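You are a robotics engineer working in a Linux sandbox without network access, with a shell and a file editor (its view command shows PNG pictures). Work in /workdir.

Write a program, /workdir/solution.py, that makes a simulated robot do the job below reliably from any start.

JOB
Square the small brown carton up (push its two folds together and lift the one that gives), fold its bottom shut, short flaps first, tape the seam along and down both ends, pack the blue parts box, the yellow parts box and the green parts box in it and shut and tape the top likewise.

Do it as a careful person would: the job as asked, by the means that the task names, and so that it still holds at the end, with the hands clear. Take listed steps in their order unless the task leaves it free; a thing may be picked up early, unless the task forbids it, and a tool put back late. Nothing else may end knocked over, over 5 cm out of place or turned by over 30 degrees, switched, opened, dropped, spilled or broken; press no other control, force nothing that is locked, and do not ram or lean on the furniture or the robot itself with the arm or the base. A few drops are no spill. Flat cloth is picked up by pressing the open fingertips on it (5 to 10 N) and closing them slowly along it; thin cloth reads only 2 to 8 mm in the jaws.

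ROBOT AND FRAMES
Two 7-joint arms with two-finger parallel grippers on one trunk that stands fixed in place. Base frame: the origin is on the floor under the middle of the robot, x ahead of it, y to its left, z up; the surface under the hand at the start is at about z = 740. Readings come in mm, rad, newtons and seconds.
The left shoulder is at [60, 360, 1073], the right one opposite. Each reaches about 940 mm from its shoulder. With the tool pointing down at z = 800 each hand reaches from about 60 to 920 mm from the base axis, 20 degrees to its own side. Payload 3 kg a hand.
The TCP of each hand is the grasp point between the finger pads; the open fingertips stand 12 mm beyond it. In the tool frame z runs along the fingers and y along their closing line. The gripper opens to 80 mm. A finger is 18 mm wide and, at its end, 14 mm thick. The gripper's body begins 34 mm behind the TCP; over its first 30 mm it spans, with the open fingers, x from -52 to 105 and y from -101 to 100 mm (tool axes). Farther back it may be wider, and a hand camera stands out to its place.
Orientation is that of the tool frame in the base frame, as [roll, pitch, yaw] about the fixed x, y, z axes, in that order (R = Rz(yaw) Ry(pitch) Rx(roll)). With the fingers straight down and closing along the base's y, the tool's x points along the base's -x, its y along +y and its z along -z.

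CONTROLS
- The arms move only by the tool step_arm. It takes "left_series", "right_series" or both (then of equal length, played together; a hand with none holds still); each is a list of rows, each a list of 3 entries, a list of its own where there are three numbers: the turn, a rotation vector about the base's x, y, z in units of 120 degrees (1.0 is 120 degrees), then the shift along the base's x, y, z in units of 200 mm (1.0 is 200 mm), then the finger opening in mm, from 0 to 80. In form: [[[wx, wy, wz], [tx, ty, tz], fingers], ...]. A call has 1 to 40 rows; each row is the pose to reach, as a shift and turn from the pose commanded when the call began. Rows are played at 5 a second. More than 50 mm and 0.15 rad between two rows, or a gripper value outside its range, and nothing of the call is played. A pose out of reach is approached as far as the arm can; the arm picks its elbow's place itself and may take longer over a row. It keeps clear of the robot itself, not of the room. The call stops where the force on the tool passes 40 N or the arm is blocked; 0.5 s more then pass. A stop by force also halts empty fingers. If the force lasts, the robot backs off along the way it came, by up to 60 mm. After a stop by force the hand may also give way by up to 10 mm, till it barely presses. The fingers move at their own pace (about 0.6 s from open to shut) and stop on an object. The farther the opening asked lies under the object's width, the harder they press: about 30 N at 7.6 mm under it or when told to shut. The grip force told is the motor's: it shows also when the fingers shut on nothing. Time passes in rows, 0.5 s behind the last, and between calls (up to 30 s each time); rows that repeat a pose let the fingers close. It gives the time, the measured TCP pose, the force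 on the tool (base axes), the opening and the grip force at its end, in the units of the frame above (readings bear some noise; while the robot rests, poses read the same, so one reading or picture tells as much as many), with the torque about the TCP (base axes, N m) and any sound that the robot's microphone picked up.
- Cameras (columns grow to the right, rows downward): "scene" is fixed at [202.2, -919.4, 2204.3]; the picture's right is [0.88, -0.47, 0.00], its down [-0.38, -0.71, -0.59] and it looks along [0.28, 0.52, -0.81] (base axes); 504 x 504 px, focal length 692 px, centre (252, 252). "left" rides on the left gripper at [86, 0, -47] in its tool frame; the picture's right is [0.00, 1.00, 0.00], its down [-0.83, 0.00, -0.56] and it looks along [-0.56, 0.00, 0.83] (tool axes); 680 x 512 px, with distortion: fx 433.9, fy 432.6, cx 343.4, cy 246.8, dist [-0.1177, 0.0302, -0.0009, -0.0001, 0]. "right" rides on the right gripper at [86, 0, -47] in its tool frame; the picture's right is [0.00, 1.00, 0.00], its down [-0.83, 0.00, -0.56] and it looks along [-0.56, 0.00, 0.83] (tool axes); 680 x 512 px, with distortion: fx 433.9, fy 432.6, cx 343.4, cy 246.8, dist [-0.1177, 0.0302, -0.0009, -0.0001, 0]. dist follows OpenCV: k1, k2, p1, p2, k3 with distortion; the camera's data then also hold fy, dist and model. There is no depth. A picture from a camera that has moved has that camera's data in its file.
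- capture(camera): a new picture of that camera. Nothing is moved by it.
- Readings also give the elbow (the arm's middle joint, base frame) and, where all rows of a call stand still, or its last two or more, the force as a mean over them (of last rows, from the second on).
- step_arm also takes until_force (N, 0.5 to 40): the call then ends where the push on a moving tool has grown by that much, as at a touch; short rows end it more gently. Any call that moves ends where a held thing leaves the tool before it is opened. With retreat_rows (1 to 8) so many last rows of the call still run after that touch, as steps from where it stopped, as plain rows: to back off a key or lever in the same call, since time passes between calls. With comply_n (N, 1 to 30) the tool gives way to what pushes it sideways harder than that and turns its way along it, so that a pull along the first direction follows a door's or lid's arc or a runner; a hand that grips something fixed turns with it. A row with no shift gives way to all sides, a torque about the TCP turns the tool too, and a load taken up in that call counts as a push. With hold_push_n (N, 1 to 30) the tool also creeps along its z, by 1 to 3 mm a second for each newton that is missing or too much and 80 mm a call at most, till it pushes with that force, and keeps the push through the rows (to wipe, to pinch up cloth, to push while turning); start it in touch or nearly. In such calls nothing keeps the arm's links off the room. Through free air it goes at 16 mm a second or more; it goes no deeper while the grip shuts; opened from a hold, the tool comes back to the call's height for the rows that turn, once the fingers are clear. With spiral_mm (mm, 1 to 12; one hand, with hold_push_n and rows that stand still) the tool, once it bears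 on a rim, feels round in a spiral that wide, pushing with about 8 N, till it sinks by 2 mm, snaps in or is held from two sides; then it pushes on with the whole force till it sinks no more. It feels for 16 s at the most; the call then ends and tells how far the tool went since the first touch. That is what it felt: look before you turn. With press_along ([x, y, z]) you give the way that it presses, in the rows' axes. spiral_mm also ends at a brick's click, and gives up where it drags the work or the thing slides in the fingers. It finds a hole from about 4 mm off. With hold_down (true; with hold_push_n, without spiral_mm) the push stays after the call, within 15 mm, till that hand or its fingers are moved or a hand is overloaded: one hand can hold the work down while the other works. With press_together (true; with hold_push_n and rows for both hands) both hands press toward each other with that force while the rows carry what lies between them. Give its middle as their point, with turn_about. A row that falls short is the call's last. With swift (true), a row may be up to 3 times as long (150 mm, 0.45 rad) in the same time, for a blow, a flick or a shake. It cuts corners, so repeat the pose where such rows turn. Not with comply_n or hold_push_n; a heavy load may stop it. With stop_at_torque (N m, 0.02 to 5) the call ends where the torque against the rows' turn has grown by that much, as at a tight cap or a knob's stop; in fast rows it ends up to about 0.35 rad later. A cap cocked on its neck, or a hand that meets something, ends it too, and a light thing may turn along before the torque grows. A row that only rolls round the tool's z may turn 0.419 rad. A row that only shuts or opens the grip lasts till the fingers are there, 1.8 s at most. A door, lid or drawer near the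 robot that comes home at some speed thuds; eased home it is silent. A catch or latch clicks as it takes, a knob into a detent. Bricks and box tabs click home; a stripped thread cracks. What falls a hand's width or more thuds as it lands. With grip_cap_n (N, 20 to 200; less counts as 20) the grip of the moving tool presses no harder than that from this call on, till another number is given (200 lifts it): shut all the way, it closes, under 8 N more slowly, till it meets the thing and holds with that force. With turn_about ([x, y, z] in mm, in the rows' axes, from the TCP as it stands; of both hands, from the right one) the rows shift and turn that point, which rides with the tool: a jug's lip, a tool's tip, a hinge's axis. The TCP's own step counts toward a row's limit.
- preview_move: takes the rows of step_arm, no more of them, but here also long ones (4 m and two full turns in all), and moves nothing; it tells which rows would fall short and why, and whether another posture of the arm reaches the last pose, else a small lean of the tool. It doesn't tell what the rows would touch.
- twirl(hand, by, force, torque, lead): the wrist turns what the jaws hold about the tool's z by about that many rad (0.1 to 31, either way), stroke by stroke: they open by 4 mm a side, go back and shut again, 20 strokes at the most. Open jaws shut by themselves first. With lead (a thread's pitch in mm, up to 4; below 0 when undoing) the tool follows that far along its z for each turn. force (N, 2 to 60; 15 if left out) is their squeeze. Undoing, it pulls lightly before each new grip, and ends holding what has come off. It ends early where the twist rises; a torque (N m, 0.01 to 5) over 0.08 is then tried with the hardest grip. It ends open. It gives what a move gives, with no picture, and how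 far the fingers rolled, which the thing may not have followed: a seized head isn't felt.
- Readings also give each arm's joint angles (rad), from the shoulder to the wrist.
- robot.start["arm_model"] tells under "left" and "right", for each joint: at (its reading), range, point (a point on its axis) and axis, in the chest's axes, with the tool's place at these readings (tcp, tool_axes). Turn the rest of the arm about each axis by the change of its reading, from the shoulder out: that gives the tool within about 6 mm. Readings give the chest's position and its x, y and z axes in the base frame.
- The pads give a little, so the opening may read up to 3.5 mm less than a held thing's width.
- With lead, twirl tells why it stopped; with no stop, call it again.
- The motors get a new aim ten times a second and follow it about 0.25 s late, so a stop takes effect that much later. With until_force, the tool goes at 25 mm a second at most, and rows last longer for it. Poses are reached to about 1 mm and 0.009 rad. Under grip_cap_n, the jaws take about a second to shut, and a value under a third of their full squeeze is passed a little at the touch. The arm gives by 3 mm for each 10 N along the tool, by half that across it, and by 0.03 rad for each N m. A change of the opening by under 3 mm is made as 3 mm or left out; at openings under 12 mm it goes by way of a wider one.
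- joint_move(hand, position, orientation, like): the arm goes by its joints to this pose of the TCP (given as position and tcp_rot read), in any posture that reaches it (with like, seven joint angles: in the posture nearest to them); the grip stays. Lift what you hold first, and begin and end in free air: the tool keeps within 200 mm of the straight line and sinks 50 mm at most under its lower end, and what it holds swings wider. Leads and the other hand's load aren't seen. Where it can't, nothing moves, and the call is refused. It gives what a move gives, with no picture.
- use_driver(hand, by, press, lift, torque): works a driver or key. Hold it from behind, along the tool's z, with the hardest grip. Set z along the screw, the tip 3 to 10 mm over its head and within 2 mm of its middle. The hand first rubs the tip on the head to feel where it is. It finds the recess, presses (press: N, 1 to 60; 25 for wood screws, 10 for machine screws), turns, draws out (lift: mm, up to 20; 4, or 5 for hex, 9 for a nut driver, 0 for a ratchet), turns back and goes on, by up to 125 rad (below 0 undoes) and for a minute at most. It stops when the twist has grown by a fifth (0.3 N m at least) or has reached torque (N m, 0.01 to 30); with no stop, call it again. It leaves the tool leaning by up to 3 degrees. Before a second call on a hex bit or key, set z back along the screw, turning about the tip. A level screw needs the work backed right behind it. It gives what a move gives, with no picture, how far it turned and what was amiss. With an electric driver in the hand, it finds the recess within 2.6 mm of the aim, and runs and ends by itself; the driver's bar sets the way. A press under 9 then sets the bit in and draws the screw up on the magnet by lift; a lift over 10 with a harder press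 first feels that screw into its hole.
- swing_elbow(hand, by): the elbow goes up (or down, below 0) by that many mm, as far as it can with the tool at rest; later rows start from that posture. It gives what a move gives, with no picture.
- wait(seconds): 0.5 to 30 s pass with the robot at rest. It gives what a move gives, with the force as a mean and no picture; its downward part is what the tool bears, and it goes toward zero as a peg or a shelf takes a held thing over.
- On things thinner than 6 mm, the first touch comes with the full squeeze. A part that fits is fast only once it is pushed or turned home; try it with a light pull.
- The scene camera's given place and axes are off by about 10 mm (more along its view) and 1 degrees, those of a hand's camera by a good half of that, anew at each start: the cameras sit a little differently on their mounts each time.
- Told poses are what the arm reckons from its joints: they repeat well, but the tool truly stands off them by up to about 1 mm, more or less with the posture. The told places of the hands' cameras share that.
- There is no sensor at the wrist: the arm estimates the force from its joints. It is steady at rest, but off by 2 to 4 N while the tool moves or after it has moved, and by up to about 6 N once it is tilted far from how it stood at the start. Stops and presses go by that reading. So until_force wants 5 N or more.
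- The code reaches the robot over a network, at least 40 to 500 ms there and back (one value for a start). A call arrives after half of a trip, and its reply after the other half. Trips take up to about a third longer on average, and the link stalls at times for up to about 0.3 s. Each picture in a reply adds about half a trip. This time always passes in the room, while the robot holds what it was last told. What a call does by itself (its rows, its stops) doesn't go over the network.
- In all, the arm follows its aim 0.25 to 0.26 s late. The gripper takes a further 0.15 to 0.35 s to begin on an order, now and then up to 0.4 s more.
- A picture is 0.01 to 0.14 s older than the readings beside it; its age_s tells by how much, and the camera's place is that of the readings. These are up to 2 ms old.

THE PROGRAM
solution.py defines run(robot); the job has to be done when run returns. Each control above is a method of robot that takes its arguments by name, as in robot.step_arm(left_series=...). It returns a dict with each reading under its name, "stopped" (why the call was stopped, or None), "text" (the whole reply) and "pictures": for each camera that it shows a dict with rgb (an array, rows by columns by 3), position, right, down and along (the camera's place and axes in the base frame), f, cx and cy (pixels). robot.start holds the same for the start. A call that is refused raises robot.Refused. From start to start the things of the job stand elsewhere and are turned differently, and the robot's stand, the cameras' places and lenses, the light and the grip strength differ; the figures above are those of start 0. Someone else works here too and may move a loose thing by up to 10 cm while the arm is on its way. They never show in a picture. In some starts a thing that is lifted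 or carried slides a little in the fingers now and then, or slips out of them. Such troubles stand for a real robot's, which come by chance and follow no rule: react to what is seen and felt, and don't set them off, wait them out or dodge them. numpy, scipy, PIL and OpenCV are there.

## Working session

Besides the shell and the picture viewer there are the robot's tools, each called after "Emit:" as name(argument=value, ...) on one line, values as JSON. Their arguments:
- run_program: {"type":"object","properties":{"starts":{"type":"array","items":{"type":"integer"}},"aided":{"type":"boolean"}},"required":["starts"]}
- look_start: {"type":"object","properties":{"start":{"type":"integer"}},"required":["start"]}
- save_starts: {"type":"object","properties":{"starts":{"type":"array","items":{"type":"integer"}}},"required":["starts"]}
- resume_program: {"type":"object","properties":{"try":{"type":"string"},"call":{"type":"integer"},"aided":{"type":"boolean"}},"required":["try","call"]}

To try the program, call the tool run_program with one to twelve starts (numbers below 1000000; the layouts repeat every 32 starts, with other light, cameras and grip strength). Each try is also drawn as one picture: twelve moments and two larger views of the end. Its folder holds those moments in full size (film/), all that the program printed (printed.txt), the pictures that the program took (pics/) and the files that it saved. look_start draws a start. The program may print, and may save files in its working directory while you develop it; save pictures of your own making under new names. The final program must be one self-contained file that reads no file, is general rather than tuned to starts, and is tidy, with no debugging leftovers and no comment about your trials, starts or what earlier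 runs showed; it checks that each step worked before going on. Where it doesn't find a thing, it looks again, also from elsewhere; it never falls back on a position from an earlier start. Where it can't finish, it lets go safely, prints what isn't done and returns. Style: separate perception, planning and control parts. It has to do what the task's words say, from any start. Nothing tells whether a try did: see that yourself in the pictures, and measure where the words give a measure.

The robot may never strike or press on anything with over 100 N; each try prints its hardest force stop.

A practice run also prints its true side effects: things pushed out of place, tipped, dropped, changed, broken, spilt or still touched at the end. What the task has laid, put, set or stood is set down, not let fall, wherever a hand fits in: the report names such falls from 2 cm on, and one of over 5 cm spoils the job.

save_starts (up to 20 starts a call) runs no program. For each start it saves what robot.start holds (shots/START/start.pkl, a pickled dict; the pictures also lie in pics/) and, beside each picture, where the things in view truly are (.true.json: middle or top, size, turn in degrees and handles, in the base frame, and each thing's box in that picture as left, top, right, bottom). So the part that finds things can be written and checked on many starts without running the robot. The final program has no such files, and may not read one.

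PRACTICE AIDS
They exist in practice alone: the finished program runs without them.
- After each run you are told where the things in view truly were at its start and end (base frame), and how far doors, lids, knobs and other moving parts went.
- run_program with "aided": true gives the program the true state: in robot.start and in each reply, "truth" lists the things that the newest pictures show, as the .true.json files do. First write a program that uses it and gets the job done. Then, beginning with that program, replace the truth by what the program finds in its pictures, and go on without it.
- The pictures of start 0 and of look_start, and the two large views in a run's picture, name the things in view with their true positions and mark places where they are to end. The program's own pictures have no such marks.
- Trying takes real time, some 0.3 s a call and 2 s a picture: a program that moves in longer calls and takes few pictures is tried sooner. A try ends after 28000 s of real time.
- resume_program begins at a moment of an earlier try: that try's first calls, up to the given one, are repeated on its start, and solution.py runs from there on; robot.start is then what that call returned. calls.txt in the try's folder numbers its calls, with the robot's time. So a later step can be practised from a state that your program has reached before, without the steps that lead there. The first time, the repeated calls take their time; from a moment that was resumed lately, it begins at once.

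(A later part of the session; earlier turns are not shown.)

```bash
cd /workdir; sed -n 1,330p src/5_job.py
```

```text
# ======================================================================================
# The job
# ======================================================================================

SHUT = dict.fromkeys(range(4), 90)
PATIENCE, MOST_STEPS = 12, 90


class Job:
    """Does whichever step the carton's state calls for. Each step ends with a look at what it has done."""

    def __init__(self, robot):
        self.arms = Arms(robot)
        self.eyes = Eyes(robot, self.arms)
        self.carton = self.gun = self.gun_home = self.gun_hold = self.clutter = None
        self.boxes, self.taped = dict.fromkeys(COLOURS), set()
        self.unsure = True
        self.put_down = None

    def run(self):
        troubles = 0
        for _ in range(MOST_STEPS):
            step = self.next_step()
            if step is None or troubles == PATIENCE:
                break
            try:
                step()
            except Trouble as trouble:
                print(f'Trouble in {step.__name__}: {trouble}.')
                troubles += 1
                self.let_go(holding=not isinstance(trouble, Slip))
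        self.let_go()
        left = self.not_done()
        print('Not done: ' + '; '.join(left) + '.' if left else 'Done.')

    def next_step(self):
        if self.unsure:
            return self.look_round
        rim, flaps = self.carton.p[2], self.carton.flaps
        if rim == TABLE:
            return self.square_up if self.carton.opening < 65 else self.stand_up
        if rim == RIM_UPRIGHT and self.boxes:
            return self.pack
        if rim in self.taped:
            return self.turn_over if rim == RIM_BOTTOM_UP else None if self.gun_is_home() else self.return_gun
        if min(flaps[1::2]) < 52 and max(flaps[::2]) < 25:
            return self.fold_short
        return self.fold_long if min(flaps[::2]) < 25 else self.tape_seam

    def not_done(self):
        squared = self.carton is not None and self.carton.opening > 65
        steps = {'squaring the carton up': squared, 'shutting and taping its bottom': RIM_BOTTOM_UP in self.taped,
                 **{f'packing the {colour} parts box': colour not in self.boxes for colour in COLOURS},
                 'shutting and taping its top': RIM_UPRIGHT in self.taped, 'putting the tape gun back': self.gun_is_home()}
        return [step for step, done in steps.items() if not done]

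    def let_go(self, holding=True):
        """Put down what is held and take both hands out of the way."""
        put_down, self.put_down, self.unsure = self.put_down, None, True
        for action in [put_down] * bool(holding and put_down) + [lambda hand=hand: self.withdraw(hand) for hand in HANDS[::-1]]:
            try:
                action()
            except Trouble as trouble:
                print(f'Trouble in letting go: {trouble}.')

    def withdraw(self, hand):
        here = self.arms.aim[hand]
        if here.p[2] < self.headroom():
            on_top = self.carton is not None and TABLE < self.carton.p[2] < here.p[2] + 15
            self.arms.move(**{hand: here + 50 * (Z if on_top else -here.R[:, 2])}, step=15)
        self.park(hand)

    # ---- Getting about ----

    def headroom(self):
        return headroom(self.carton) if self.carton else TABLE + 160

    def high_way(self, hand, pose):
        here = self.arms.aim[hand]
        return [here + max(self.headroom() - here.p[2], 0) * Z, pose + max(self.headroom() - pose.p[2], 0) * Z, pose]

    def park(self, *hands):
        arms = self.arms
        away = [hand for hand in hands if np.linalg.norm(arms.aim[hand].p - PARKED[hand].p) > 10]
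        if away:
            arms.move(**{hand: self.high_way(hand, PARKED[hand]) for hand in away})
        for hand in away:
            arms.take_posture(hand, PARKED_JOINTS[hand])

    def hover(self, hand, pose):
        """Bring a hand over its work by a high way, with the other one parked."""
        self.park(HANDS[1 - HANDS.index(hand)])
        self.arms.move(**{hand: self.high_way(hand, pose)})

    def turned_like(self, hand, pose):
        here = self.arms.aim[hand]
        return abs(here.spin - pose.spin) < 30 and np.linalg.norm(here.swing - pose.swing) < 50

    # ---- Looking ----

    def look_round(self):
        """Find all things anew, from further places if need be."""
        views, raised = [], 0 if self.carton is None else 80
        for shift in SURVEY_SHIFTS:
            for left, right in SURVEY:
                self.arms.move(left=left + (shift + raised * Z), right=right + (shift + raised * Z), rest=1)
                views += self.eyes.look(*HANDS)
            views = self.eyes.checked(views)
            carton, gun = find_carton(views, self.carton, RIM_BOTTOM_UP in self.taped), fit_gun(views, self.gun)
            if carton and carton.p[2] == RIM_UPRIGHT and self.boxes:
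                self.carton = carton
                self.hover('right', inside_view_pose(carton))
                self.look_inside()
            boxes = {colour: fit_box(views, colour, box) for colour, box in self.boxes.items()}
            missing = [name for name, thing in {'carton': carton, 'tape gun': gun, **boxes}.items() if thing is None]
            if not missing:
                break
        else:
            raise Trouble('not found: ' + ', '.join(missing))
        self.carton, self.gun, self.boxes, self.unsure = carton, gun, boxes, False
        if self.clutter is None:
            known = [carton_model(TABLE)(*carton_values(carton))] + [box_blocks(box.size, *box.p[:2], box.yaw) for box in boxes.values()]
            self.clutter, self.gun_home = map_clutter(views, np.concatenate(known)), gun
        self.park(*HANDS)

    def look_inside(self):
        """Strike the parts boxes that lie in the carton off those that are still to be packed."""
        views = self.eyes.look('right')
        self.boxes = {colour: box for colour, box in self.boxes.items() if not lies_in(views, colour, self.carton)}

    def see_carton(self, *hands, guess=None, load=()):
        carton = fit_carton(self.eyes.look(*hands, load=load), guess or self.carton)[1]
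        if carton is None:
            raise Trouble('the carton is not as it should be')
        self.carton = carton
        return carton

    def check_carton(self, *hands):
        if not carton_stays(self.eyes.look(*hands), self.carton):
            raise Trouble('the carton has moved')

    def watch(self, *hands):
        """Bring hands to where their cameras see the standing carton."""
        ways = {}
        for hand in hands:
            pose = watch_pose(self.carton, hand)
            if self.turned_like(hand, pose):
                ways[hand] = self.high_way(hand, pose)[::2]
            else:
                self.park(hand)
                ways[hand] = [Pose((560, 230, 1130), spin=-20), pose] if hand == 'left' else [pose]
        self.arms.move(**ways)

    def see_box(self, hand, colour):
        """Look at a parts box again. True if it lies where it was taken to be."""
        box = self.boxes[colour]
        found = fit_box(self.eyes.look(hand), colour, box)
        if found is None:
            self.arms.move(**{hand: self.arms.aim[hand] + 170 * Z})
            found = fit_box(self.eyes.look(hand), colour, box)
        if found is None:
            raise Trouble(f'the {colour} parts box is not where it was')
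        self.boxes[colour] = found
        return np.linalg.norm(found.p - box.p) < 10 and abs(wrap(found.yaw - box.yaw, 180)) < 12 and found.size is box.size

    # ---- Squaring up ----

    def square_up(self):
        for extra in (6, 8, 11, 15, 20):
            place = squaring_place(self.carton, self.gun)
            self.arrange(clearing_planner(self.clutter, self.carton, place), dict.fromkeys(COLOURS, 2))
            self.park(*HANDS)
            if place is self.carton:
                self.push_folds()
                return self.prop()
            self.slide_carton(place, extra)
        raise Trouble('the flat carton does not slide into place')

    def slide_carton(self, place, extra):
        arms, flat = self.arms, self.carton
        arms.move(left=Pose((500, flat.p[1] + 190, 1040), spin=-30), right=[80, slide_pose(flat, 250)])
        flat = self.see_carton(*HANDS)
        arms.move(right=slide_pose(flat, 25))
        self.check_carton('left')
        arms.move(right=slide_pose(flat, 10))
        arms.move(right=slide_pose(flat, -6), step=6, rest=1, touching=True)
        arms.move(right=slide_pose(beyond(flat, place, extra), -6), step=10, swing=2, rest=1, touching=True)
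        arms.move(right=[slide_pose(place, 5), slide_pose(place, 250)])
        self.see_carton(*HANDS, guess=Carton(place.p, place.yaw, flat.opening))

    def push_folds(self):
        """Push the two folds together and lift the right one, which gives."""
        arms, flat = self.arms, self.carton
        wide = lambda above: {'left': stop_pose(flat, flat.opening) + (11 * flat.R[:, 1] + above * Z),
                              'right': squaring_pose(flat, flat.opening) + (-26 * flat.R[:, 1] + above * Z)}
        arms.move(left=[12, wide(110)['left']], right=[30, wide(110)['right']])
        flat = self.see_carton(*HANDS)
        arms.move(**wide(30), step=20)
        self.check_carton(*HANDS)
        arms.move(**wide(8), step=11)
        arms.move(**wide(0), step=2.5)
        arms.move(left=stop_pose(flat, flat.opening), right=squaring_pose(flat, flat.opening), step=4, rest=2, touching=True)
        angles = [angle for angle in (3, 4, 5, 6.5, 8, 10, 12, *range(15, 94, 3), 95, 92, 89.5) if angle > flat.opening]
        arms.move(left=[stop_pose(flat, angle) for angle in angles], right=[squaring_pose(flat, angle) for angle in angles], touching=True)

    def prop(self):
        """Bend one short flap in while the right hand holds the tube square, so that it stays open."""
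        arms, lying = self.arms, Carton(self.carton.p, self.carton.yaw, 89)
        arms.move(left=[lying.pose((-20, 200, 130), spin=-90), 0, lying.pose((-130, 200, 200), 20, 50, -130),
                        lying.pose((-230, 90, 190), 0, 86, -180)])
        self.carton = lying
        lying = self.see_carton('left')
        arms.move(left=[prop_pose(lying, 0, 15) + vec(-50, 0, 60), prop_pose(lying, 0, 15)])
        arms.move(left=[prop_pose(lying, angle, -3) for angle in range(0, 91, 6)], step=6, rest=2, touching=True)
        arms.move(left=[prop_pose(lying, 60, 10), prop_pose(lying, 30, 25), lying.pose((-200, 80, 70), 0, 86, -180),
                        lying.pose((-230, 50, 190), 0, 88, -180)], step=20)
        corner = arms.aim['right']
        arms.move(right=[corner + 9 * Z, corner + vec(0, -15, 45)], step=5)
        arms.move(right=[80, lying.pose((-60, -220, 330), spin=55)])
        self.see_carton(*HANDS, guess=Carton(lying.p, lying.yaw, 85, (0, 42, 0, 0)))

    def stand_up(self):
        """Take the lying tube by its upper bottom flap and stand it on its top flaps."""
        arms, lying = self.arms, self.carton
        centre, yaw = lying.points((0, -SHORT_WALL / 2 * cos(lying.opening), HALF_WIDTH + CARD / 2)), lying.yaw
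        arms.move(left=[40, lying.pose((-230, 50, 190), 0, 88, -180), pinch_pose(centre, 90, yaw, 50)],
                  right=lying.pose((-60, -220, 330), spin=55))
        self.check_carton('right')
        arms.move(left=pinch_pose(centre, 90, yaw), step=15)
        self.put_down = lambda: self.release_flap()
        if not 1.5 < arms.grip('left', 0) < 7:
            raise Trouble('the flap is not in the fingers')
        self.park('right')
        goal = station(RIM_BOTTOM_UP, 82, lying.flaps)
        aloft, middle = vec(560, -190, 935), goal.p - WALL_HEIGHT / 2 * Z
        way = [pinch_pose(centre + 70 * Z, 90, yaw), pinch_pose(aloft, 90, yaw)]
        way += [pinch_pose(aloft, 90 * (1 - t), yaw + (goal.yaw - yaw) * t) for t in np.linspace(0, 1, 22)]
        arms.move(left=way + [pinch_pose(middle + 50 * Z, 0, goal.yaw)], step=20)
        self.carton = goal
        arms.move(left=pinch_pose(middle + 28 * Z, 0, goal.yaw), step=8)
        self.release_flap()
        self.watch(*HANDS)
        self.see_carton(*HANDS)

    def release_flap(self):
        arms, self.put_down = self.arms, None
        if arms.gap('left') > 1.5:
            arms.move(left=arms.aim['left'] + -45 * Z, step=3, touching=True, until_force=5)
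        arms.grip('left', 30)
        arms.move(left=arms.aim['left'] + -50 * arms.aim['left'].R[:, 2])

    # ---- Folding ----

    def fold_short(self):
        """Bend a short flap well past shut, since it springs back."""
        arms, carton = self.arms, self.carton
        end = -1 if carton.flaps[SHORT_FLAP[-1]] < 52 else 1
        self.watch(*HANDS)
        arms.move(right=[0, short_flap_pose(carton, end, 0, 70), short_flap_pose(carton, end, 0, 15)])
        self.check_carton('left')
        arms.move(right=short_flap_pose(carton, end, 0), step=5, rest=1, touching=True)
        arms.move(right=[short_flap_pose(carton, end, angle) for angle in range(4, 121, 4)], rest=2, touching=True)
        arms.move(right=arms.aim['right'] + 140 * Z, step=15)
        arms.opening['right'] = 80
        self.watch(*HANDS)
        self.see_carton(*HANDS, guess=carton.with_flaps({SHORT_FLAP[end]: 75}))

    def bring_left(self, pose):
        """Bring the left hand to a pose over the carton's near end."""
        if not self.turned_like('left', pose):
            self.park('left')
            self.arms.move(left=[Pose((490, 120, 1100), spin=-20), Pose.leaning((470, 0, 1100), 20, 45, -120),
                                 long_flap_pose(self.carton, 1, 0, 40) + 70 * self.carton.R[:, 1]])
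        self.arms.move(left=pose)

    def fold_long(self):
        """Bend a long flap shut; the first one while the right hand holds the short flaps down."""
        arms, carton = self.arms, self.carton
        side = 1 if carton.flaps[LONG_FLAP[1]] < 25 else -1
        out, bend = side * carton.R[:, 0], lambda first, last: [long_flap_pose(carton, side, a) for a in range(first, last + 1, 3)]
        self.watch('right')
        arms.opening['left'] = 0
        self.bring_left(long_flap_pose(carton, side, 0, 35))
        self.check_carton('right')
        if side == 1:
            arms.move(right=[80, short_hold_pose(carton, 110)])
            arms.move(right=short_hold_pose(carton, -2), step=10, rest=1, touching=True)
        arms.move(left=long_flap_pose(carton, side, 0, 15))
        arms.move(left=long_flap_pose(carton, side, 0), step=5, rest=1, touching=True)
        arms.move(left=bend(3, 60), rest=1, touching=True)
        if side == 1:
            arms.move(right=[short_hold_pose(carton, 20) + -8 * out, short_hold_pose(carton, 130) + -20 * out], step=12)
        arms.move(left=bend(63, 90), rest=2, touching=True)
        pressed = arms.aim['left']
        arms.move(left=[pressed + (45 * Z + 15 * out), pressed + (110 * Z + 15 * out)], step=15)
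        self.watch('right')
        self.see_carton(*HANDS, guess=carton.with_flaps({LONG_FLAP[side]: 42, 1: 80, 3: 80}))

    # ---- Taping ----

    def tape_seam(self):
        arms, carton = self.arms, self.carton
        self.watch('right')
        arms.opening['left'] = 80
        self.bring_left(long_hold_pose(carton, 100))
        arms.move(left=long_hold_pose(carton, 75))
        arms.move(left=long_hold_pose(carton, -13), step=6, rest=2, touching=True)
        carton = self.see_carton(*HANDS, guess=carton.with_flaps(SHUT))
        self.take_gun()
        self.lay_tape()
        self.put_gun()
        self.inspect_tape()
        self.taped.add(carton.p[2])

    def see_gun(self):
        """Look at the tape gun again. True if it lies where it was taken to be; else it now belongs where it was moved to."""
        gun = self.gun
        found = fit_gun(self.eyes.look('right'), gun)
        if found is None:
            self.arms.move(right=gun_in_reach(gun).pose((-30, 0, 280)))
            found = fit_gun(self.eyes.look('right'), gun)
        if found is None:
            raise Trouble('the tape gun is not where it was')
        self.gun, moved = found, np.linalg.norm(found.p - gun.p)
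        if moved > 20:
            self.gun_home = found
        return moved < 8
```

```bash
cd /workdir; sed -n 330,620p src/5_job.py
```

```text
    def grasp_gun(self, back):
        """Shut the fingers on the gun's handle, `back` from the usual place. False if the gun has been moved."""
        arms, pose = self.arms, lambda above: self.gun.pose((-back, 0, above))
        arms.opening['right'] = 60
        arms.move(right=[arms.aim['right'] + max(pose(170).p[2] - arms.aim['right'].p[2], 0) * Z, pose(170)])
        if not self.see_gun():
            return False
        gun = self.gun
        arms.move(right=pose(45), step=35)
        if not self.see_gun():
            return False
        self.gun = gun
        arms.move(right=pose(0), step=25)
        self.put_down = lambda: arms.grip('right', 60)
        if abs(arms.grip('right', 0) - GUN_HANDLE) > 3:
            raise Trouble('the tape gun is not in the fingers')
        return True

    def release_gun(self, place):
        self.put_down = None
        self.arms.grip('right', 60)
        self.arms.move(right=self.arms.aim['right'] + 170 * Z)
        self.gun = fit_gun(self.eyes.look('right'), place) or place

    def slide_gun(self, place):
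        """Slide the gun over the table by the end of its handle, which is nearer to the robot."""
        if self.grasp_gun(85):
            self.arms.move(right=place.pose((-85, 0, 0)), step=10, swing=3, rest=1, touching=True)
            self.release_gun(place)

    def take_gun(self):
        self.arms.move(right=Pose((600, -430, 1080), spin=-20))
        for _ in range(6):
            if gun_in_reach(self.gun) is not self.gun:
                self.slide_gun(gun_in_reach(self.gun))
            elif self.grasp_gun(0):
                along = self.gun.local(self.arms.measured('right').p)[0]
                self.gun_hold, self.put_down = GunHold(handle_widths(*self.eyes.look('right')), along), self.put_gun
                return self.arms.move(right=[self.gun.pose((0, 0, 80)), GUN_WAITS], step=25)
        raise Trouble('the tape gun does not stay where it is')

    def see_gun_hold(self):
        """See how the gun sits in the fingers by now. False if that cannot be told."""
        hold = self.gun_hold
        found = gun_sag(*self.eyes.look('right'), self.arms.measured('right'), hold.widths)
        if found:
            hold.sag, hold.shift[2] = found
        return bool(found)

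    def put_gun(self):
        arms, place = self.arms, gun_rest(self.gun_home)
        over = lambda *heights: self.gun_hold.hand_poses(*[place.pose((0, 0, above)) for above in heights])
        if arms.gap('right') > GUN_HANDLE / 2:
            if np.linalg.norm(arms.aim['right'].swing) > 20:
                arms.move(right=[arms.aim['right'] + 100 * Z, GUN_WAITS + 130 * Z, GUN_WAITS], step=25, swing=5)
            arms.move(right=over(80), step=30, swing=6)
            self.see_gun_hold()
            arms.move(right=over(80, 15), step=30)
            arms.move(right=over(-1), step=4, rest=1, touching=True)
            self.release_gun(place)

    def gun_is_home(self):
        gun, home = self.gun, self.gun_home
        return home is None or np.linalg.norm(gun.p - home.p) < 22 and abs(wrap(gun.yaw - home.yaw)) < 12

    def return_gun(self):
        self.park(*HANDS)
        self.slide_gun(self.gun_home)

    def lay_tape(self):
        arms, carton, hold, done = self.arms, self.carton, self.gun_hold, [TAPE_START]

        def roll(*marks):
            arms.move(right=hold.hand_poses(*gun_way(carton, [done[-1], *marks])), rest=1, touching=True)
            done.extend(marks)

        def bear_down():
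            for _ in range(5):
                missing = SEAM_GIVE - arms.lag('right')[2]
                if abs(missing) < 1:
                    return
                hold.shift[0] += missing
                roll()
            raise Trouble('the roller does not bear on the seam')

        start = gun_way(carton, done)[0]
        arms.move(right=[Pose.leaning((680, -420, 1120), 80, 60, -55), start + 130 * Z, start], step=25, swing=5, rest=1)
        if not self.see_gun_hold():
            raise Trouble('the tape gun does not sit right in the fingers')
        roll(UP_FAR_WALL[0])
        roll(*UP_FAR_WALL[1:])
        roll(*OVER_FAR_CORNER)
        bear_down()
        roll(SEAM_MIDDLE)
        bear_down()
        arms.move(left=long_hold_pose(carton, 30) + 30 * carton.R[:, 1], step=10)
        arms.move(left=[Pose.leaning(carton.points((170, 130, 110)), 0, 25, -150), side_hold_pose(carton, 70), side_hold_pose(carton, 15)])
        arms.move(left=side_hold_pose(carton, -12), step=5, rest=1, touching=True)
        roll(SEAM_END)
        roll(*OVER_NEAR_CORNER, DOWN_NEAR_WALL[0])
        roll(*DOWN_NEAR_WALL[1:])
        roll(*TEAR_OFF)
        arms.move(right=[arms.aim['right'] + vec(0, -60, 130), Pose.leaning((520, -440, 1130), 80, 50, -70), GUN_WAITS], step=30, swing=6)
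        arms.move(left=[side_hold_pose(carton, 20), side_hold_pose(carton, 120) + 60 * carton.R[:, 0]], step=15)

    def inspect_tape(self):
        """See that the flaps stay shut by themselves, and that the tape runs along the seam and down both ends."""
        arms = self.arms
        self.park(*HANDS)
        self.watch(*HANDS)
        views = self.eyes.look(*HANDS)
        carton = fit_carton(views, self.carton.with_flaps(SHUT))[1]
        if carton is None:
            raise Trouble('the flaps have not stayed shut')
        self.carton = carton
        if not tape_shows(views, carton, SEAM_SPOTS):
            raise Trouble('the tape does not cover the whole seam')
        self.park('left')
        for end in (-1, 1):
            way = tail_view_way(carton, end)
            arms.move(right=way)
            views = self.eyes.look('right')
            arms.move(right=way[-2::-1])
            if not tape_shows(views, carton, tail_spots(end)):
                raise Trouble('the tape does not reach down both ends')

    # ---- Turning over ----

    def turn_over(self):
        """Clamp the carton between both hands, roll it over and stand it on its taped bottom."""
        arms, goal = self.arms, station(RIM_UPRIGHT)
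        self.arrange(turning_planner(self.clutter, self.carton), dict.fromkeys(COLOURS, 2))
        self.park(*HANDS)
        carton = self.carton
        centre, yaw = carton.p - CLAMP_DEPTH * Z, carton.yaw
        wide = clamp_poses(centre + 130 * Z, yaw, 0, 70, CLAMP_LEAN)
        arms.move(left=[80, Pose((560, 200, 1100), spin=-60), wide['left']], right=[0, Pose((620, -450, 1080)), wide['right']])
        self.check_carton(*HANDS)
        arms.move(**together([clamp_poses(centre + up * Z, yaw, 0, clear, CLAMP_LEAN) for up, clear in ((60, 25), (0, 12))]), step=20)
        arms.move(**clamp_poses(centre, yaw, 0, -CLAMP_SQUEEZE, CLAMP_LEAN), step=4, rest=2, touching=True)
        self.put_down = self.lower_clamp
        self.check_clamp()
        aloft, down = vec(*goal.p[:2], 940), goal.p + (CLAMP_DEPTH - WALL_HEIGHT) * Z
        clamp = lambda point, yaw, rolled, lean: clamp_poses(point, yaw, rolled, -CLAMP_SQUEEZE, lean)
        arms.move(**together([clamp(centre + t * (aloft - centre), yaw + t * (goal.yaw - yaw), 0, np.interp(t, [0.2, 1], [CLAMP_LEAN, 90]))
                              for t in np.linspace(0, 1, 11)[1:]]), rest=1, touching=True)
        self.check_clamp()
        arms.move(**together([clamp(aloft, goal.yaw, rolled, 90) for rolled in range(5, 181, 5)]), rest=1, touching=True)
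        self.carton = goal
        self.check_clamp()
        arms.move(**together([clamp(aloft + t * (down + 15 * Z - aloft), goal.yaw, 180, np.interp(t, [0, 0.7], [90, CLAMP_LEAN]))
                              for t in np.linspace(0, 1, 13)[1:]]), rest=1, touching=True)
        arms.move(**clamp(down - Z, goal.yaw, 180, CLAMP_LEAN), step=3, rest=1, touching=True)
        self.put_down = None
        arms.move(**clamp_poses(down, goal.yaw, 180, 15, CLAMP_LEAN), step=4)
        arms.move(**together([clamp_poses(down + up * Z, goal.yaw, 180, clear, CLAMP_LEAN) for up, clear in ((50, 45), (210, 70))]))
        self.see_carton(*HANDS)
        arms.move(left=PARKED['left'] + 20 * Z, right=Pose((600, -380, 1100), spin=-60))
        self.park(*HANDS)

    def check_clamp(self):
        across = unit(self.arms.aim['left'].p - self.arms.aim['right'].p)
        if (self.arms.lag('left') - self.arms.lag('right')) @ across < CLAMP_SQUEEZE:
            raise Trouble('the carton is not between the hands')

    def lower_clamp(self):
        aims = self.arms.aim
        self.arms.move(**{hand: aims[hand] + min(TABLE + 85 - aims[hand].p[2], 0) * Z for hand in HANDS}, step=5, touching=True, until_force=6)
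        self.arms.move(**{hand: aims[hand] + -25 * aims[hand].R[:, 2] for hand in HANDS}, step=5)

    # ---- The parts boxes ----

    def arrange(self, planner, allowed):
        """Move parts boxes until none needs more steps to be packed than it is allowed."""
        for _ in range(8):
            moves = planner.plan(self.boxes, allowed)
            if not moves:
                return
            all((self.drag_box if kind == 'drag' else self.lift_box)(colour, hand, goal, planner) for colour, kind, hand, goal in moves)
        raise Trouble('the parts boxes do not stay where they are put')

    def approach(self, hand, colour, pose_at, heights):
        """Come down over a parts box, with a look at each height. True if it has stayed where it was."""
        for above in heights:
            pose = pose_at(self.boxes[colour], above)
            if above == heights[0]:
                self.hover(hand, pose)
            else:
                self.arms.move(**{hand: pose}, step=35)
            if not self.see_box(hand, colour):
                return False
        return True

    def pick(self, hand, colour, planner):
        arms, box = self.arms, self.boxes[colour]
        spin = float(planner.spins(hand, box.p, np.array(box.yaw), planner.tall))
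        grasp = lambda box, above=0: grasp_pose(box, spin + wrap(box.yaw - spin, 180), above)
        arms.opening[hand] = box.size[1] + 14
        if np.isnan(spin) or not self.approach(hand, colour, grasp, (130, 35)):
            return False
        taken = grasp(self.boxes[colour])
        arms.move(**{hand: taken}, step=12, rest=1)
        self.put_down = lambda: self.set_box(hand, taken, box.size)
        arms.grip(hand, 0)
        self.check_hold(hand, box.size)
        return True

    def check_hold(self, hand, size):
        if abs(self.arms.gap(hand) - size[1]) > 5:
            raise Trouble('the parts box is not in the fingers')

    def set_box(self, hand, pose, size):
        arms, self.put_down = self.arms, None
        if arms.gap(hand) < 20:
            return
        if np.linalg.norm(arms.aim[hand].p - pose.p) > 30:
            arms.move(**{hand: self.high_way(hand, pose + 15 * Z)}, step=30)
        arms.move(**{hand: pose + -0.5 * Z}, step=4, rest=1, touching=True)
        arms.grip(hand, size[1] + 14)
        arms.move(**{hand: pose + 130 * Z})

    def lift_box(self, colour, hand, goal, planner):
        arms = self.arms
        if not self.pick(hand, colour, planner):
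            return False
        start, end = arms.aim[hand], grasp_pose(goal, float(planner.spins(hand, goal.p, np.array(goal.yaw), planner.tall)))
        between = [start.blend(end, share) for share in np.linspace(0, 1, 20)]
        cramped = min(planner.tall.around(pose.p, np.array(pose.spin), HAND_OUTLINE) for pose in between) < 3
        up = (self.headroom() - start.p[2] if cramped else 60) * Z
        arms.move(**{hand: [start + up, end + up, end + 15 * Z]}, step=30)
        self.check_hold(hand, goal.size)
        self.set_box(hand, end, goal.size)
        self.boxes[colour] = goal
        return self.see_box(hand, colour)

    def drag_box(self, colour, hand, goal, planner):
        arms, start, pose = self.arms, self.boxes[colour], planner.drag_pose(hand, self.boxes[colour])
        over = lambda box, above: pose + (box.p - start.p + above * Z - 0.5 * max(above - 12, 0) * pose.R[:, 2] * (1, 1, 0))
        arms.opening[hand] = 0.0
        if pose is None or not self.approach(hand, colour, over, (110, 12)):
            return False
        box = self.boxes[colour]
        arms.move(**{hand: over(box, -4.5)}, step=4, rest=1, touching=True)
        arms.move(**{hand: over(goal, -4.5) + 3 * unit(goal.p - box.p)}, step=9, rest=1, touching=True)
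        arms.move(**{hand: [over(goal, 12), over(goal, 110)]}, step=30)
        self.boxes[colour] = goal
        return self.see_box(hand, colour)

    def pack(self):
        """Lay the next parts box in the carton: the first two go to its ends, the last one between them."""
        arms, colour, end = self.arms, next(iter(self.boxes)), (0, -1, 1)[len(self.boxes) - 1]
        planner = packing_planner(self.clutter, self.carton)
        self.arrange(planner, {colour: 0})
        if not self.pick('right', colour, planner):
            return
        size, (along, roll) = self.boxes[colour].size, PACKING[end]
        rest = CARD + (size[2] - GRASP_DEPTH) * cos(roll) + size[1] / 2 * sin(abs(roll)) + 2.7 * (end < 0)
        arms.move(right=self.high_way('right', packing_pose(self.carton, 285, roll, roll)), step=30)
        self.watch('left')
        self.check_hold('right', size)
        carton = self.see_carton(*HANDS, load=[held_box_blocks(arms.measured('right'), size)])
        arms.move(right=packing_pose(carton, 245, roll, roll))
        way = [packing_pose(carton, 110, roll, roll), packing_pose(carton, rest + 14, along, roll)]
        if arms.move(right=way, step=5, rest=1, touching=True, until_force=10):
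            raise Trouble('something is in the way in the carton')
        arms.move(right=packing_pose(carton, rest - 1, along, roll), step=3, rest=1, touching=True, until_force=8)
        self.put_down = None
        arms.grip('right', size[1] + 16)
        arms.move(right=packing_pose(carton, rest + 36, along - 4 * end, roll), step=10, touching=True)
        if end:
            self.push_to_end(end)
        arms.move(right=[packing_pose(carton, 85, 0, 0), packing_pose(carton, 250, 0, 0), inside_view_pose(carton)], step=20)
        self.look_inside()
        if colour in self.boxes:
            raise Trouble(f'the {colour} parts box is not in the carton')
        self.see_carton(*HANDS)

    def push_to_end(self, end):
        """Go down beside the box that was just laid in, and shove it to the carton's end by opening the fingers."""
        arms, carton, beside = self.arms, self.carton, PACKING[-end]
        arms.move(right=[0, packing_pose(carton, 78, *beside)], step=8, swing=4, rest=2, touching=True)
        arms.move(right=packing_pose(carton, 52, *beside), step=6, touching=True)
        way = [packing_pose(carton, 48, 4 * -end, 3), packing_pose(carton, 42, 9 * end, 2)]
        way += [item for opening in range(10, 81, 10) for item in (opening, way[-1])]
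        arms.move(right=way, step=5, swing=3, rest=2, touching=True)


def run(robot):
    Job(robot).run()
```

```bash
cd /workdir; cat dev/harness2.py dev/mk.sh dev/ed.py dev/load.py; cat dev/test_gun.py; cat dev/x5.py
```

```text
import builtins, sys, traceback
_log = None
def print(*a, **k):
    global _log
    if _log is None: _log = open('log.txt', 'w')
    builtins.print(*a, file=_log, flush=True)
    if a and str(a[0]).startswith(('Trouble', 'Not done', 'Done', '!')): builtins.print(f'[{ST["n"]}]', str(' '.join(map(str, a)))[:230])
ST = dict(n=0, last={}, hist={}, sounds='')
class Counted:
    def __init__(s, robot): s.robot = robot
    def __getattr__(s, k):
        v = getattr(s.robot, k)
        if k in ('start', 'Refused') or not callable(v): return v
        def f(**kw):
            r = v(**kw); ST['n'] += 1
            if k == 'capture': r['pictures'][kw['camera']]['truth'] = r.get('truth')
            return r
        return f
def caller():
    f = sys._getframe(2); names = []
    while f:
        if f.f_code.co_qualname.startswith('Job.') and f.f_code.co_name not in ('run', '<lambda>', '<genexpr>'): names.append((f.f_code.co_name, f.f_lineno))
        f = f.f_back
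    return names or [('?', 0)]
def wrapm(cls, name):
    def deco(g):
        old = getattr(cls, name); setattr(cls, name, lambda s, *a, **k: g(old, s, *a, **k))
    return deco
@wrapm(Arms, '_play')
def _(old, a, rows, options):
    c = caller()
    try: return old(a, rows, options)
    finally:
        job = ST['job']; R = job.carton.R if job.carton else np.eye(3); heard = a.reading.get('heard') or ''
        big = [h for h in HANDS if h in rows and (np.abs(a.lag(h)).max() > 1.6 or np.abs(a.force(h)).max() > 5.5)]
        if big or heard or a.reading['stopped'] or c[0][0] in ('grip', 'roll'):
            print(f"  [{ST['n']}] {c[0][0]}:{c[0][1]}", *[f"| {h[0]} lag{a.lag(h) @ R} F{a.force(h) @ R} g{a.gap(h):.1f}" for h in rows], heard, str(a.reading['stopped'] or '')[:60],
                  f"j4={a.joints('right')[3]:.2f}" if c[0][0] == 'roll' else '')
        for x in a.reading.get('truth') or []:
            for h in rows:
                if x['name'].endswith(('parts box', 'tape gun')) and 15 < a.gap(h) < 56 and a.opening[h] == 0:
                    m = a.measured(h); p = (np.array(x['centre'], float) - m.p) @ m.R
                    if np.linalg.norm(p) < (45 if 'box' in x['name'] else 140): print(f"    [{ST['n']}] inhand {c[0][0]} {x['name'][:5]} c{p}", f"h{(np.array(x['handles'][0]) - m.p) @ m.R}" if x.get('handles') else '', f"tilt {x.get('tilt')} g{a.gap(h):.1f} z{m.p[2]:.0f}")
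        if 'left the tool' in str(a.reading['stopped']): print('! slip at', [a.measured(h).p.round() for h in rows], c[:2], heard)
        if 'thud' in str(heard): print('! thud in', c[:2])
@wrapm(Eyes, 'look')
def _(old, e, *hands, **k):
    views = old(e, *hands, **k); c = caller(); tag = next((n for n, _ in c if n not in ('see_carton', 'check_carton', 'see_box', 'approach', 'look_inside', 'see_gun')), '?').replace('_', '') + ('C' if c[0][0] == 'check_carton' else '')
    for i, (h, v) in enumerate(zip(hands, views)):
        n = ST['n'] - len(hands) + i + 1; v.name = f'v{n:03d}_{tag}_{h[0]}'
        pickle.dump(dict(pic=v.source[0], way=v.source[2], truth=v.source[0]['truth'], cam=h, tag=tag, reading={k: x for k, x in e.arms.reading.items() if k.startswith(('left', 'right'))}), open(v.name + '.pkl', 'wb'))
    for name, x in truths(views).items():
        if name.endswith(('parts box', 'tape gun')):
            p = np.array(x['centre'], float); held = [h for h in HANDS if np.linalg.norm(e.arms.measured(h).p - p) < (40 if 'box' in name else 120) and 15 < e.arms.gap(h) < 56]
            if held:
                m = e.arms.measured(held[0]); print(f"    HELD {tag} {name[:5]} c{(p - m.p) @ m.R}", f"h{(np.array(x['handles'][0]) - m.p) @ m.R}" if x.get('handles') else '', f"tilt {x.get('tilt')} g{e.arms.gap(held[0]):.1f}"); ST['last'].pop(name, None)
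            else:
                if name in ST['last'] and np.linalg.norm(p - ST['last'][name]) > 15 and not (tag == 'dragbox' and c[0][0] == 'see_box' and c[1][0] != 'approach') and p[2] < 765.5 + 20 * ('gun' in name) and name.split()[0] in (*ST['job'].boxes, 'red') and tag not in ('pack', 'releasegun'):
                    print(f"! moved {name[:6]} {ST['last'][name]} -> {p} tilt {x.get('tilt')} in {tag}")
                ST['last'][name] = p
    return views
def truths(views): return things_of([dict(truth=v.source[0].get('truth')) for v in views])
def info(): r = INFO[:]; INFO.clear(); return r if len(r) < 5 else r[:2] + [f'{len(r)} more']
def wrapf(g):
    old = globals()[g.__name__[1:]]
    def f(*a, **k):
        t = time.time(); r = old(*a, **k); g(r, time.time() - t, *a, **k); return r
    globals()[g.__name__[1:]] = f
@wrapf
def _fit_carton(r, t, views, guess, loose=None):
    c = r[1]; T = truths(views); rim = guess.p[2]; err = ''
    if c is not None and T:
        f = true_front(T) if rim == TABLE else true_standing(T, c)
        op = next((T[k]['now'] for k in ('C left wall', 'C right wall') if k in T), np.nan); fl = np.array([T.get(f"C {w} {'top' if rim == RIM_UPRIGHT else 'bottom'} flap", {}).get('now', np.nan) for w in ('front', 'left', 'back', 'right')])
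        if rim == RIM_UPRIGHT: fl = fl[[0, 3, 2, 1]]; op = 180 - op
        if f is not None:
            e = np.r_[f.local(c.p)[:2], c.yaw - f.yaw, c.opening - op]; err = f"err{e} {(c.flaps - fl).round()}" + (' BAD' if np.abs(e[:3]).max() > 4 else '')
    print(f"    [{ST['n']}] CARTON {caller()[0][0]}", 'None' if c is None else f'{c.p} {c.yaw:.1f} op{c.opening:.1f} {c.flaps.round()}', err, *info(), f'{t:.1f}s', flaps_text(T) if c is None else '')
@wrapf
def _fit_box(b, t, views, colour, guess=None):
    x = truths(views).get(colour + ' parts box'); e = b and x and np.r_[b.p[:2] - x['centre'][:2], wrap(b.yaw - x['yaw'], 180)]
    print(f"    [{ST['n']}] BOX {colour}", b and f'{b.p} {b.yaw:.0f} {b.size[2]:.0f}', 'err', e, 'BAD' * bool(e is not None and np.abs(e).max() > 4), *info(), f'{t:.1f}s', x and b is None and (x['centre'], x['tilt']) or '')
@wrapf
def _fit_gun(g, t, views, guess=None):
    x = true_gun(truths(views)); print(f"    [{ST['n']}] GUN", fr(g), 'err', g and x and np.r_[x.local(g.p)[:2], g.yaw - x.yaw], *info(), f'{t:.1f}s')
@wrapf
def _carton_stays(r, t, views, carton):
    T = truths(views); f = true_front(T) if carton.p[2] == TABLE else true_standing(T, carton)
    print(f"    [{ST['n']}] STAYS {caller()[1][0]}", r, *info(), 'off', f and f.local(carton.p)[:2])
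@wrapf
def _tape_shows(r, t, *a): print(f"    [{ST['n']}] TAPE {r:.2f}", *info())
@wrapf
def _calibrate(r, t, views, cams): print('CALIB', r, [(c.mount, c.cast.round(2).tolist()) for c in cams], f'{t:.1f}s')
@wrapf
def _map_clutter(r, t, *a): cv2.imwrite('clutter.png', (255 - 150 * r[::-1, ::-1]).astype(np.uint8))
@wrapm(BoxPlanner, 'plan')
def _(old, p, boxes, allowed):
    t = time.time(); r = old(p, boxes, allowed)
    if r: print('  PLAN', [(str(m[0]), m[1], m[2], m[3].p[:2].round().tolist(), round(m[3].yaw)) for m in r], f'{time.time() - t:.1f}s')
    return r
def enc(v):
    if isinstance(v, (Pose, Frame, Camera, GunHold)): return ('obj', type(v).__name__, dict(v.__dict__))
    if isinstance(v, dict): return {k: enc(x) for k, x in v.items()}
    return set(v) if isinstance(v, set) else v
def dec(v):
    if isinstance(v, tuple) and v and isinstance(v[0], str) and v[0] == 'obj':
        o = object.__new__(globals()[v[1]]); o.__dict__.update(v[2])
        if v[1] == 'Box': o.size = next(s for s in BOX_LIES if (s == o.size).all())
        return o
    return {k: dec(x) for k, x in v.items()} if isinstance(v, dict) else v
@wrapm(Job, 'next_step')
def _(old, job):
    step = old(job); name = step.__name__ if step else 'end'
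    ST['hist'][ST['n']] = enc(dict(aim=job.arms.aim, opening=dict(job.arms.opening), job={k: v for k, v in job.__dict__.items() if k not in ('arms', 'eyes', 'put_down')}, eyes={k: v for k, v in job.eyes.__dict__.items() if k not in ('robot', 'arms')}))
    pickle.dump(ST['hist'], open('state.pkl', 'wb'))
    print(f"== {name} @{ST['n']} t={job.arms.reading['t']:.0f}")
    ST['count'] = ST.get('count', 0) + (name in STOP)
    if name in STOP and ST['count'] >= int(os.environ.get('X', STOPN)): raise SystemExit
    return step
def run(robot):
    job = ST['job'] = Job(Counted(robot))
    if RESUME:
        import glob
        ST['n'] = RESUME[1]; hist = pickle.load(open(glob.glob(f'/workdir/runs/{RESUME[0]}*/state.pkl')[0], 'rb')); ST['hist'] = {n: v for n, v in hist.items() if n <= RESUME[1]}
        st = dec(hist[RESUME[1]]); job.arms.aim, job.arms.opening = st['aim'], st['opening']; job.__dict__.update(st['job']); job.eyes.__dict__.update(st['eyes'])
    try: globals().get('experiment', Job.run)(job)
    except SystemExit: print('! stopped')
    except Exception: print('! ' + traceback.format_exc()[-220:]); print(traceback.format_exc())
@wrapf
def _gun_sag(r, t, view, hand, widths):
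    g = truths([view]).get('red tape gun'); tr = ''
    if g:
        c, h = [(np.array(p, float) - hand.p) @ hand.R for p in (g['centre'], g['handles'][0])]
        tr = f'true {np.degrees(np.arctan2(c[2] - h[2], h[0] - c[0])):.1f} {h[2] + (c[2] - h[2]) * h[0] / (h[0] - c[0]):.1f} x{(c[0] + h[0]) / 2 - 7.6:.1f}'
    print(f"    [{ST['n']}] SAG {r and np.array(r)} x{ST['job'].gun_hold.shift[0]:.1f}", tr)
#!/bin/bash
# usage: [STOP="a b" STOPN=1 PAT=3 EXTRA=file] mk.sh [run call]
cd /workdir
{ cat src/1_base.py src/2_ctrl.py src/3_see.py src/4_plan.py src/5_job.py dev/truth.py; echo "STOP, STOPN, PATIENCE = '$STOP'.split(), ${STOPN:-1}, ${PAT:-4}"; if [ -n "$1" ]; then echo "RESUME = ('$1', $2)"; else echo "RESUME = None"; fi; cat dev/harness2.py $EXTRA; } > solution.py
python3 -m py_compile solution.py
class ed:
    def __init__(s,name): s.p='/workdir/'+(name if '/' in name else 'src/'+name+'.py'); s.s=open(s.p).read()
    def __enter__(s): return s
    def __exit__(s,t,*a):
        if t is None: open(s.p,'w').write(s.s)
    def rep(s,a,b,n=1):
        assert s.s.count(a)==n,(s.s.count(a),a); s.s=s.s.replace(a,b)
    def between(s,a,b,new):
        i=s.s.index(a); j=s.s.index(b,i) if b else len(s.s); s.s=s.s[:i]+new+s.s[j:]
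import sys,glob,pickle,os; sys.path.insert(0,'/workdir/dev')
for f in ('1_base','2_ctrl','3_see','4_plan'): exec(compile(open(f'/workdir/src/{f}.py').read(),f,'exec'))
exec(open('/workdir/dev/truth.py').read())
def load(run, pat='v*'):
    return [(os.path.basename(f)[:-4], pickle.load(open(f,'rb'))) for f in sorted(glob.glob(f'/workdir/runs/{run}/{pat}.pkl'))]
def cameras(run):
    st=pickle.load(open(f'/workdir/runs/{run}/state.pkl','rb')); e=st[max(st)]['eyes']['cameras']; C={}
    for h in HANDS: C[h]=Camera(); C[h].__dict__.update(e[h][2])
    return C
def view(d,C): return View(d['pic'],C[d['cam']],d['way'])
exec(open('/workdir/dev/load.py').read())
WHOLE=int(sys.argv[1]); rng=np.random.default_rng(0); rows={}
for run in sys.argv[2:]:
    run=os.path.basename(run); C=cameras(run)
    for n,d in load(run,'v*gun_r'):
        g=true_gun(things_of([d]))
        if g is None or 'takegun' in n or 'putgun' in n: continue
        v=view(d,C); s,f=gun_near([v],Gun(g.p+rng.normal(0,3,3),g.yaw+rng.normal(0,1))); i=INFO[:]; INFO.clear()
        if f is None: print(run,n,i); continue
        rows.setdefault(v.p[2]>900,[]).append([*g.local(f.p)[:2],f.yaw-g.yaw,100*s])
for k,r in rows.items(): print(k,len(r),np.mean(r,0),np.std(r,0),np.min(r,0),np.max(r,0))
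def experiment(job):
    arms = job.arms; job.park(*HANDS); hand = 'left'; S = vec(60, 360, 1073)
    def box():
        x = next(x for x in arms.reading['truth'] if x['name'].startswith('green')); return Box((*x['centre'][:2], TABLE), x['yaw'], BOX), x['tilt']
    def pose(p, lean, above):
        h = heading(p - S); return Frame(vec(*p[:2], TABLE + 40 + above), h).pose((0, 0, 0), 0, lean, -180, by=TIP_FAR_SIDE)
    b = job.boxes['green']; out = unit((b.p - S) * (1, 1, 0))
    arms.opening[hand] = 0; job.hover(hand, pose(b.p - 80 * out, 45, 100)); job.eyes.look(hand)
    for inset, depth, lean in ((26, 3, 46), (26, 5, 46), (26, 7, 46), (20, 7, 46), (16, 7, 46), (26, 10, 46), (26, 3, 42), (26, 3, 35), (26, 5, 35), (26, 3, 25), (26, 3, 15), (26, 2, 15), (26, 3, 46)):
        b, _ = box(); u = -unit((b.p - S) * (1, 1, 0)); lu = u @ b.R
        p = b.p + u * (26 / abs(lu[1]) - inset)
        try:
            arms.move(left=pose(p, lean, 12), step=10)
            arms.move(left=pose(p, lean, -depth), step=4, rest=1, touching=True); l0 = arms.lag(hand); b0, t0 = box()
            arms.move(left=pose(p + 20 * u, lean, -depth), step=6, rest=1, touching=True); l1 = arms.lag(hand); b1, t1 = box(); F = arms.force(hand)
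            arms.move(left=pose(p + 20 * u, lean, 12), step=6); b2, t2 = box()
            print('! D', inset, depth, lean, f'd{np.linalg.norm((p - S)[:2]):.0f}', l0, l1, F, 'moved', [round(float((x.p - b.p) @ u)) for x in (b0, b1, b2)], t0, t1, t2, b2.yaw - b.yaw)
        except Trouble as t: print('! D', inset, depth, lean, str(t)[:80])
```

```bash
cd /workdir; cat dev/truth.py; ls runs | tail -30; grep -n "==\|!\|Trouble" runs/070_start123/log.txt | tail -40; cat dev/show.py
```

```text
import pickle, os, time
np.set_printoptions(precision=1, suppress=True, linewidth=170)
def things_of(views):
    T = {}
    for v in views:
        for x in (v['truth'] if isinstance(v, dict) else v.truth) or []: T[x['name'].replace('small brown carton', 'C').strip()] = x
    return T
def true_front(T):
    if 'C' in T and T['C']['tilt'] < 20: return Frame((*T['C']['centre'][:2], TABLE), T['C']['yaw'] + 90)
    if 'C inside' in T:
        yaw = T['C inside']['yaw'] + 90
        return Frame(vec(*T['C inside']['top'][:2], TABLE) + 45 * vec(cos(yaw), sin(yaw), 0), yaw)
def true_standing(T, guess):
    got = []; ax = []
    for n, x in T.items():
        if 'flap' in n and n.startswith('C '):
            long = 'front' in n or 'back' in n
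            got.append((long, guess.local(x['pivot'])))
            if long: ax.append(wrap(heading(np.array(x['axis'])) - guess.yaw - 90, 180))
    if not got: return None
    yaw = np.mean(ax) if ax else 0.0
    R = turn(yaw * Z)
    c = [p - R @ (np.sign(p[0]) * HALF_WIDTH * X if long else np.sign(p[1]) * HALF_LENGTH * Y) for long, p in got]
    by = {}
    for (long, p), cc in zip(got, c): by[long, np.sign(p[0 if long else 1])] = R.T @ cc
    both = lambda k: [by[k, s] for s in (1, -1) if (k, s) in by]
    L, S = both(True), both(False)
    m = np.mean(L, 0) if len(L) == 2 else np.mean(S, 0) if len(S) == 2 else vec((L or S)[0][0], (S or L)[0][1], 0)
    return guess.moved(R @ vec(m[0], m[1], 0), yaw)
def true_gun(T):
    if 'red tape gun' in T:
        g = T['red tape gun']; return Frame(g['handles'][0], g['yaw']).moved((57, 0, 0))
def flaps_text(T):
    ab = lambda n: ''.join(w[0] for w in n.split()[1:])
    return ' '.join(f"{ab(n)}={x['now']:.0f}" for n, x in sorted(T.items()) if 'now' in x and abs(x['now']) > 0.5 and n != 'C back wall')
def fr(f): return 'None' if f is None else f'{f.p} {f.yaw:.1f}'
062_start80
063_start100
063_start35
063_start75
063_start77
063_start85
063_start90
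063_start94
063_start95
064_start72
065_start72
066_start35
067_start100
067_start103
067_start107
067_start110
067_start115
067_start72
067_start77
067_start94
068_start103
069_start103
070_start103
070_start107
070_start110
070_start115
070_start120
070_start123
070_start72
070_start77
1:== look_round @0 t=0
8:== square_up @20 t=44
11:! moved yellow [756.  23. 760.] -> [663.  22. 760.] tilt 0 in pick
32:== stand_up @68 t=152
36:== fold_short @82 t=191
41:== fold_short @91 t=213
45:== fold_long @100 t=238
50:== fold_long @116 t=282
56:== tape_seam @127 t=305
90:! slip at [array([ 777., -618.,  848.])] [('put_gun', 1698), ('tape_seam', 1625)] 
91:Trouble in tape_seam: the held thing has slipped out.
92:== look_round @165 t=427
98:== tape_seam @186 t=467
146:== turn_over @248 t=655
154:== pack @265 t=704
167:== pack @288 t=765
180:== pack @312 t=830
186:! slip at [array([771., 113., 833.])] [('lift_box', 1872), ('arrange', 1821)] 
187:Trouble in pack: the held thing has slipped out.
188:== look_round @323 t=859
189:! moved green  [809. 172. 760.] -> [780. 134. 760.] tilt 0 in lookround
193:== pack @346 t=905
200:! moved green  [780. 134. 760.] -> [670.  -5. 760.] tilt 0 in liftbox
212:== fold_short @378 t=981
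216:== fold_short @388 t=1010
221:== fold_long @397 t=1032
228:== fold_long @413 t=1076
234:== tape_seam @424 t=1098
242:! slip at [array([ 676., -557.,  925.])] [('take_gun', 1681), ('tape_seam', 1623)] thud
243:! thud in [('take_gun', 1681), ('tape_seam', 1623)]
244:Trouble in tape_seam: the held thing has slipped out.
246:== look_round @444 t=1146
253:Trouble in look_round: not found: tape gun.
254:== look_round @502 t=1285
# usage: show.py run cols scale numbers...   (montage of saved views)
import sys,glob,pickle,cv2,numpy as np
run,cols,sc=sys.argv[1],int(sys.argv[2]),float(sys.argv[3]); ims=[]
for n in sys.argv[4:]:
    r,n=n.split(':') if ':' in n else (run,n)
    for f in sorted(glob.glob(f'/workdir/runs/{r}*/v{int(n):03d}_*.pkl' if n.isdigit() else f'/workdir/runs/{r}*/v*{n}*.pkl')):
        im=cv2.resize(pickle.load(open(f,'rb'))['pic']['rgb'][...,::-1],(int(680*sc),int(512*sc)),interpolation=cv2.INTER_AREA); cv2.putText(im,f.split('/')[-2][4:].replace('start','')+' '+f.split('/')[-1][:-4],(3,13),0,.45,(0,255,255),1); ims.append(im)
ims+=[ims[0]*0]*(-len(ims)%cols); cv2.imwrite('/tmp/m.png',np.vstack([np.hstack(ims[i:i+cols]) for i in range(0,len(ims),cols)])); print(len(ims),'ok')
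```

```bash
cd /workdir; grep -H "! slip" runs/0[5-7]*/log.txt | cut -c1-200; for r in runs/0[5-7]*; do [ -f $r/log.txt ] && echo $r $(tail -1 $r/log.txt | cut -c1-80); done
```

```text
runs/063_start100/log.txt:! slip at [array([621., 171., 922.])] [('pack', 1811)] 
runs/063_start75/log.txt:! slip at [array([715.,  -6., 833.])] [('lift_box', 1782), ('arrange', 1730)] 
runs/063_start75/log.txt:! slip at [array([706.,  -4., 834.])] [('lift_box', 1782), ('arrange', 1730)] 
runs/063_start77/log.txt:! slip at [array([675.,   6., 994.])] [('pack', 1811)] thud
runs/063_start94/log.txt:! slip at [array([713.,  58., 949.])] [('pack', 1811)] 
runs/064_start72/log.txt:! slip at [array([ 821., -302., 1059.])] [('lay_tape', 1640), ('tape_seam', 1556)] thud
runs/067_start100/log.txt:! slip at [array([742.,  -7., 970.])] [('pack', 1877)] thud
runs/070_start123/log.txt:! slip at [array([ 777., -618.,  848.])] [('put_gun', 1698), ('tape_seam', 1625)] 
runs/070_start123/log.txt:! slip at [array([771., 113., 833.])] [('lift_box', 1872), ('arrange', 1821)] 
runs/070_start123/log.txt:! slip at [array([ 676., -557.,  925.])] [('take_gun', 1681), ('tape_seam', 1623)] thud
runs/070_start77/log.txt:! slip at [array([717.,  62., 920.])] [('pack', 1900)] 
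runs/057_start33 == end @317 t=698 [-0.4 1.2 1.2 1.6 -0.2 0.7 -1.3] [-0.7 0.6 0.5 1.6 -0.4
runs/057_start38 == end @323 t=761 [-0.4 1.2 1.3 1.7 -0.4 0.5 -1.1] [-0.7 0.6 0.5 1.6 -0.3
runs/057_start45 {'left': array([ 625.8, -112.9, 752.9]), 'right': array([ 661. , -560.5, 762.2
runs/058_start41 {'left': array([ 622.3, -182.2, 766.3]), 'right': array([ 742.4, -618.2, 801.3
runs/058_start45 {'left': array([ 480.4, 380.5, 1080. ]), 'right': array([ 449.9, -560.3, 1080.
runs/058_start57 {'left': array([ 715.8, -122. , 861.3]), 'right': array([ 667.4, -333. , 850.1
runs/059_start41 Not done: squaring the carton up; shutting and taping its bottom; packing the bl
runs/060_start41 Not done: squaring the carton up; shutting and taping its bottom; packing the bl
runs/060_start57 Not done: packing the yellow parts box; packing the green parts box; shutting an
runs/061_start35 Not done: squaring the carton up; shutting and taping its bottom; packing the bl
runs/061_start41 Done.
runs/061_start51 Done.
runs/061_start57 Not done: packing the green parts box; shutting and taping its top.
runs/062_start35 Not done: shutting and taping its bottom; packing the blue parts box; packing th
runs/062_start66 Done.
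runs/062_start69 Done.
runs/062_start72 Not done: shutting and taping its bottom; packing the blue parts box; packing th
runs/062_start77 Not done: shutting and taping its bottom; packing the blue parts box; packing th
runs/062_start80 Done.
runs/063_start100 Not done: shutting and taping its top.
runs/063_start35 Not done: shutting and taping its top; putting the tape gun back.
runs/063_start75 Done.
runs/063_start77 Done.
runs/063_start85 Done.
runs/063_start90 Done.
runs/063_start94 Done.
runs/063_start95 Done.
runs/064_start72 ! stopped
runs/065_start72 ! stopped
runs/066_start35
runs/067_start100 Done.
runs/067_start103 Not done: packing the green parts box; shutting and taping its top.
runs/067_start107 Not done: shutting and taping its bottom; packing the blue parts box; packing th
runs/067_start110 Not done: squaring the carton up; shutting and taping its bottom; packing the bl
runs/067_start115 Not done: shutting and taping its bottom; packing the blue parts box; packing th
runs/067_start72 Not done: shutting and taping its bottom; packing the blue parts box; packing th
runs/067_start77 Not done: shutting and taping its bottom; packing the blue parts box; packing th
runs/067_start94 Not done: shutting and taping its bottom; packing the blue parts box; packing th
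runs/068_start103 ! D 8 3 d874 [ 1.1 -0.4 2.5] [ 1.9 -0.9 2.5] [-2.4 -2.6 3.9] moved [0, 0, 1]
runs/069_start103 ! D 26 3 46 d782 [-0. -0.5 2.7] [ 0.2 -1.2 2.6] [-2.1 -0.9 6.2] moved [0, 0,
runs/070_start103 Done.
runs/070_start107 Done.
runs/070_start110 Done.
runs/070_start115 Done.
runs/070_start120 Done.
runs/070_start123 Not done: shutting and taping its top.
runs/070_start72 Done.
runs/070_start77 Done.
```

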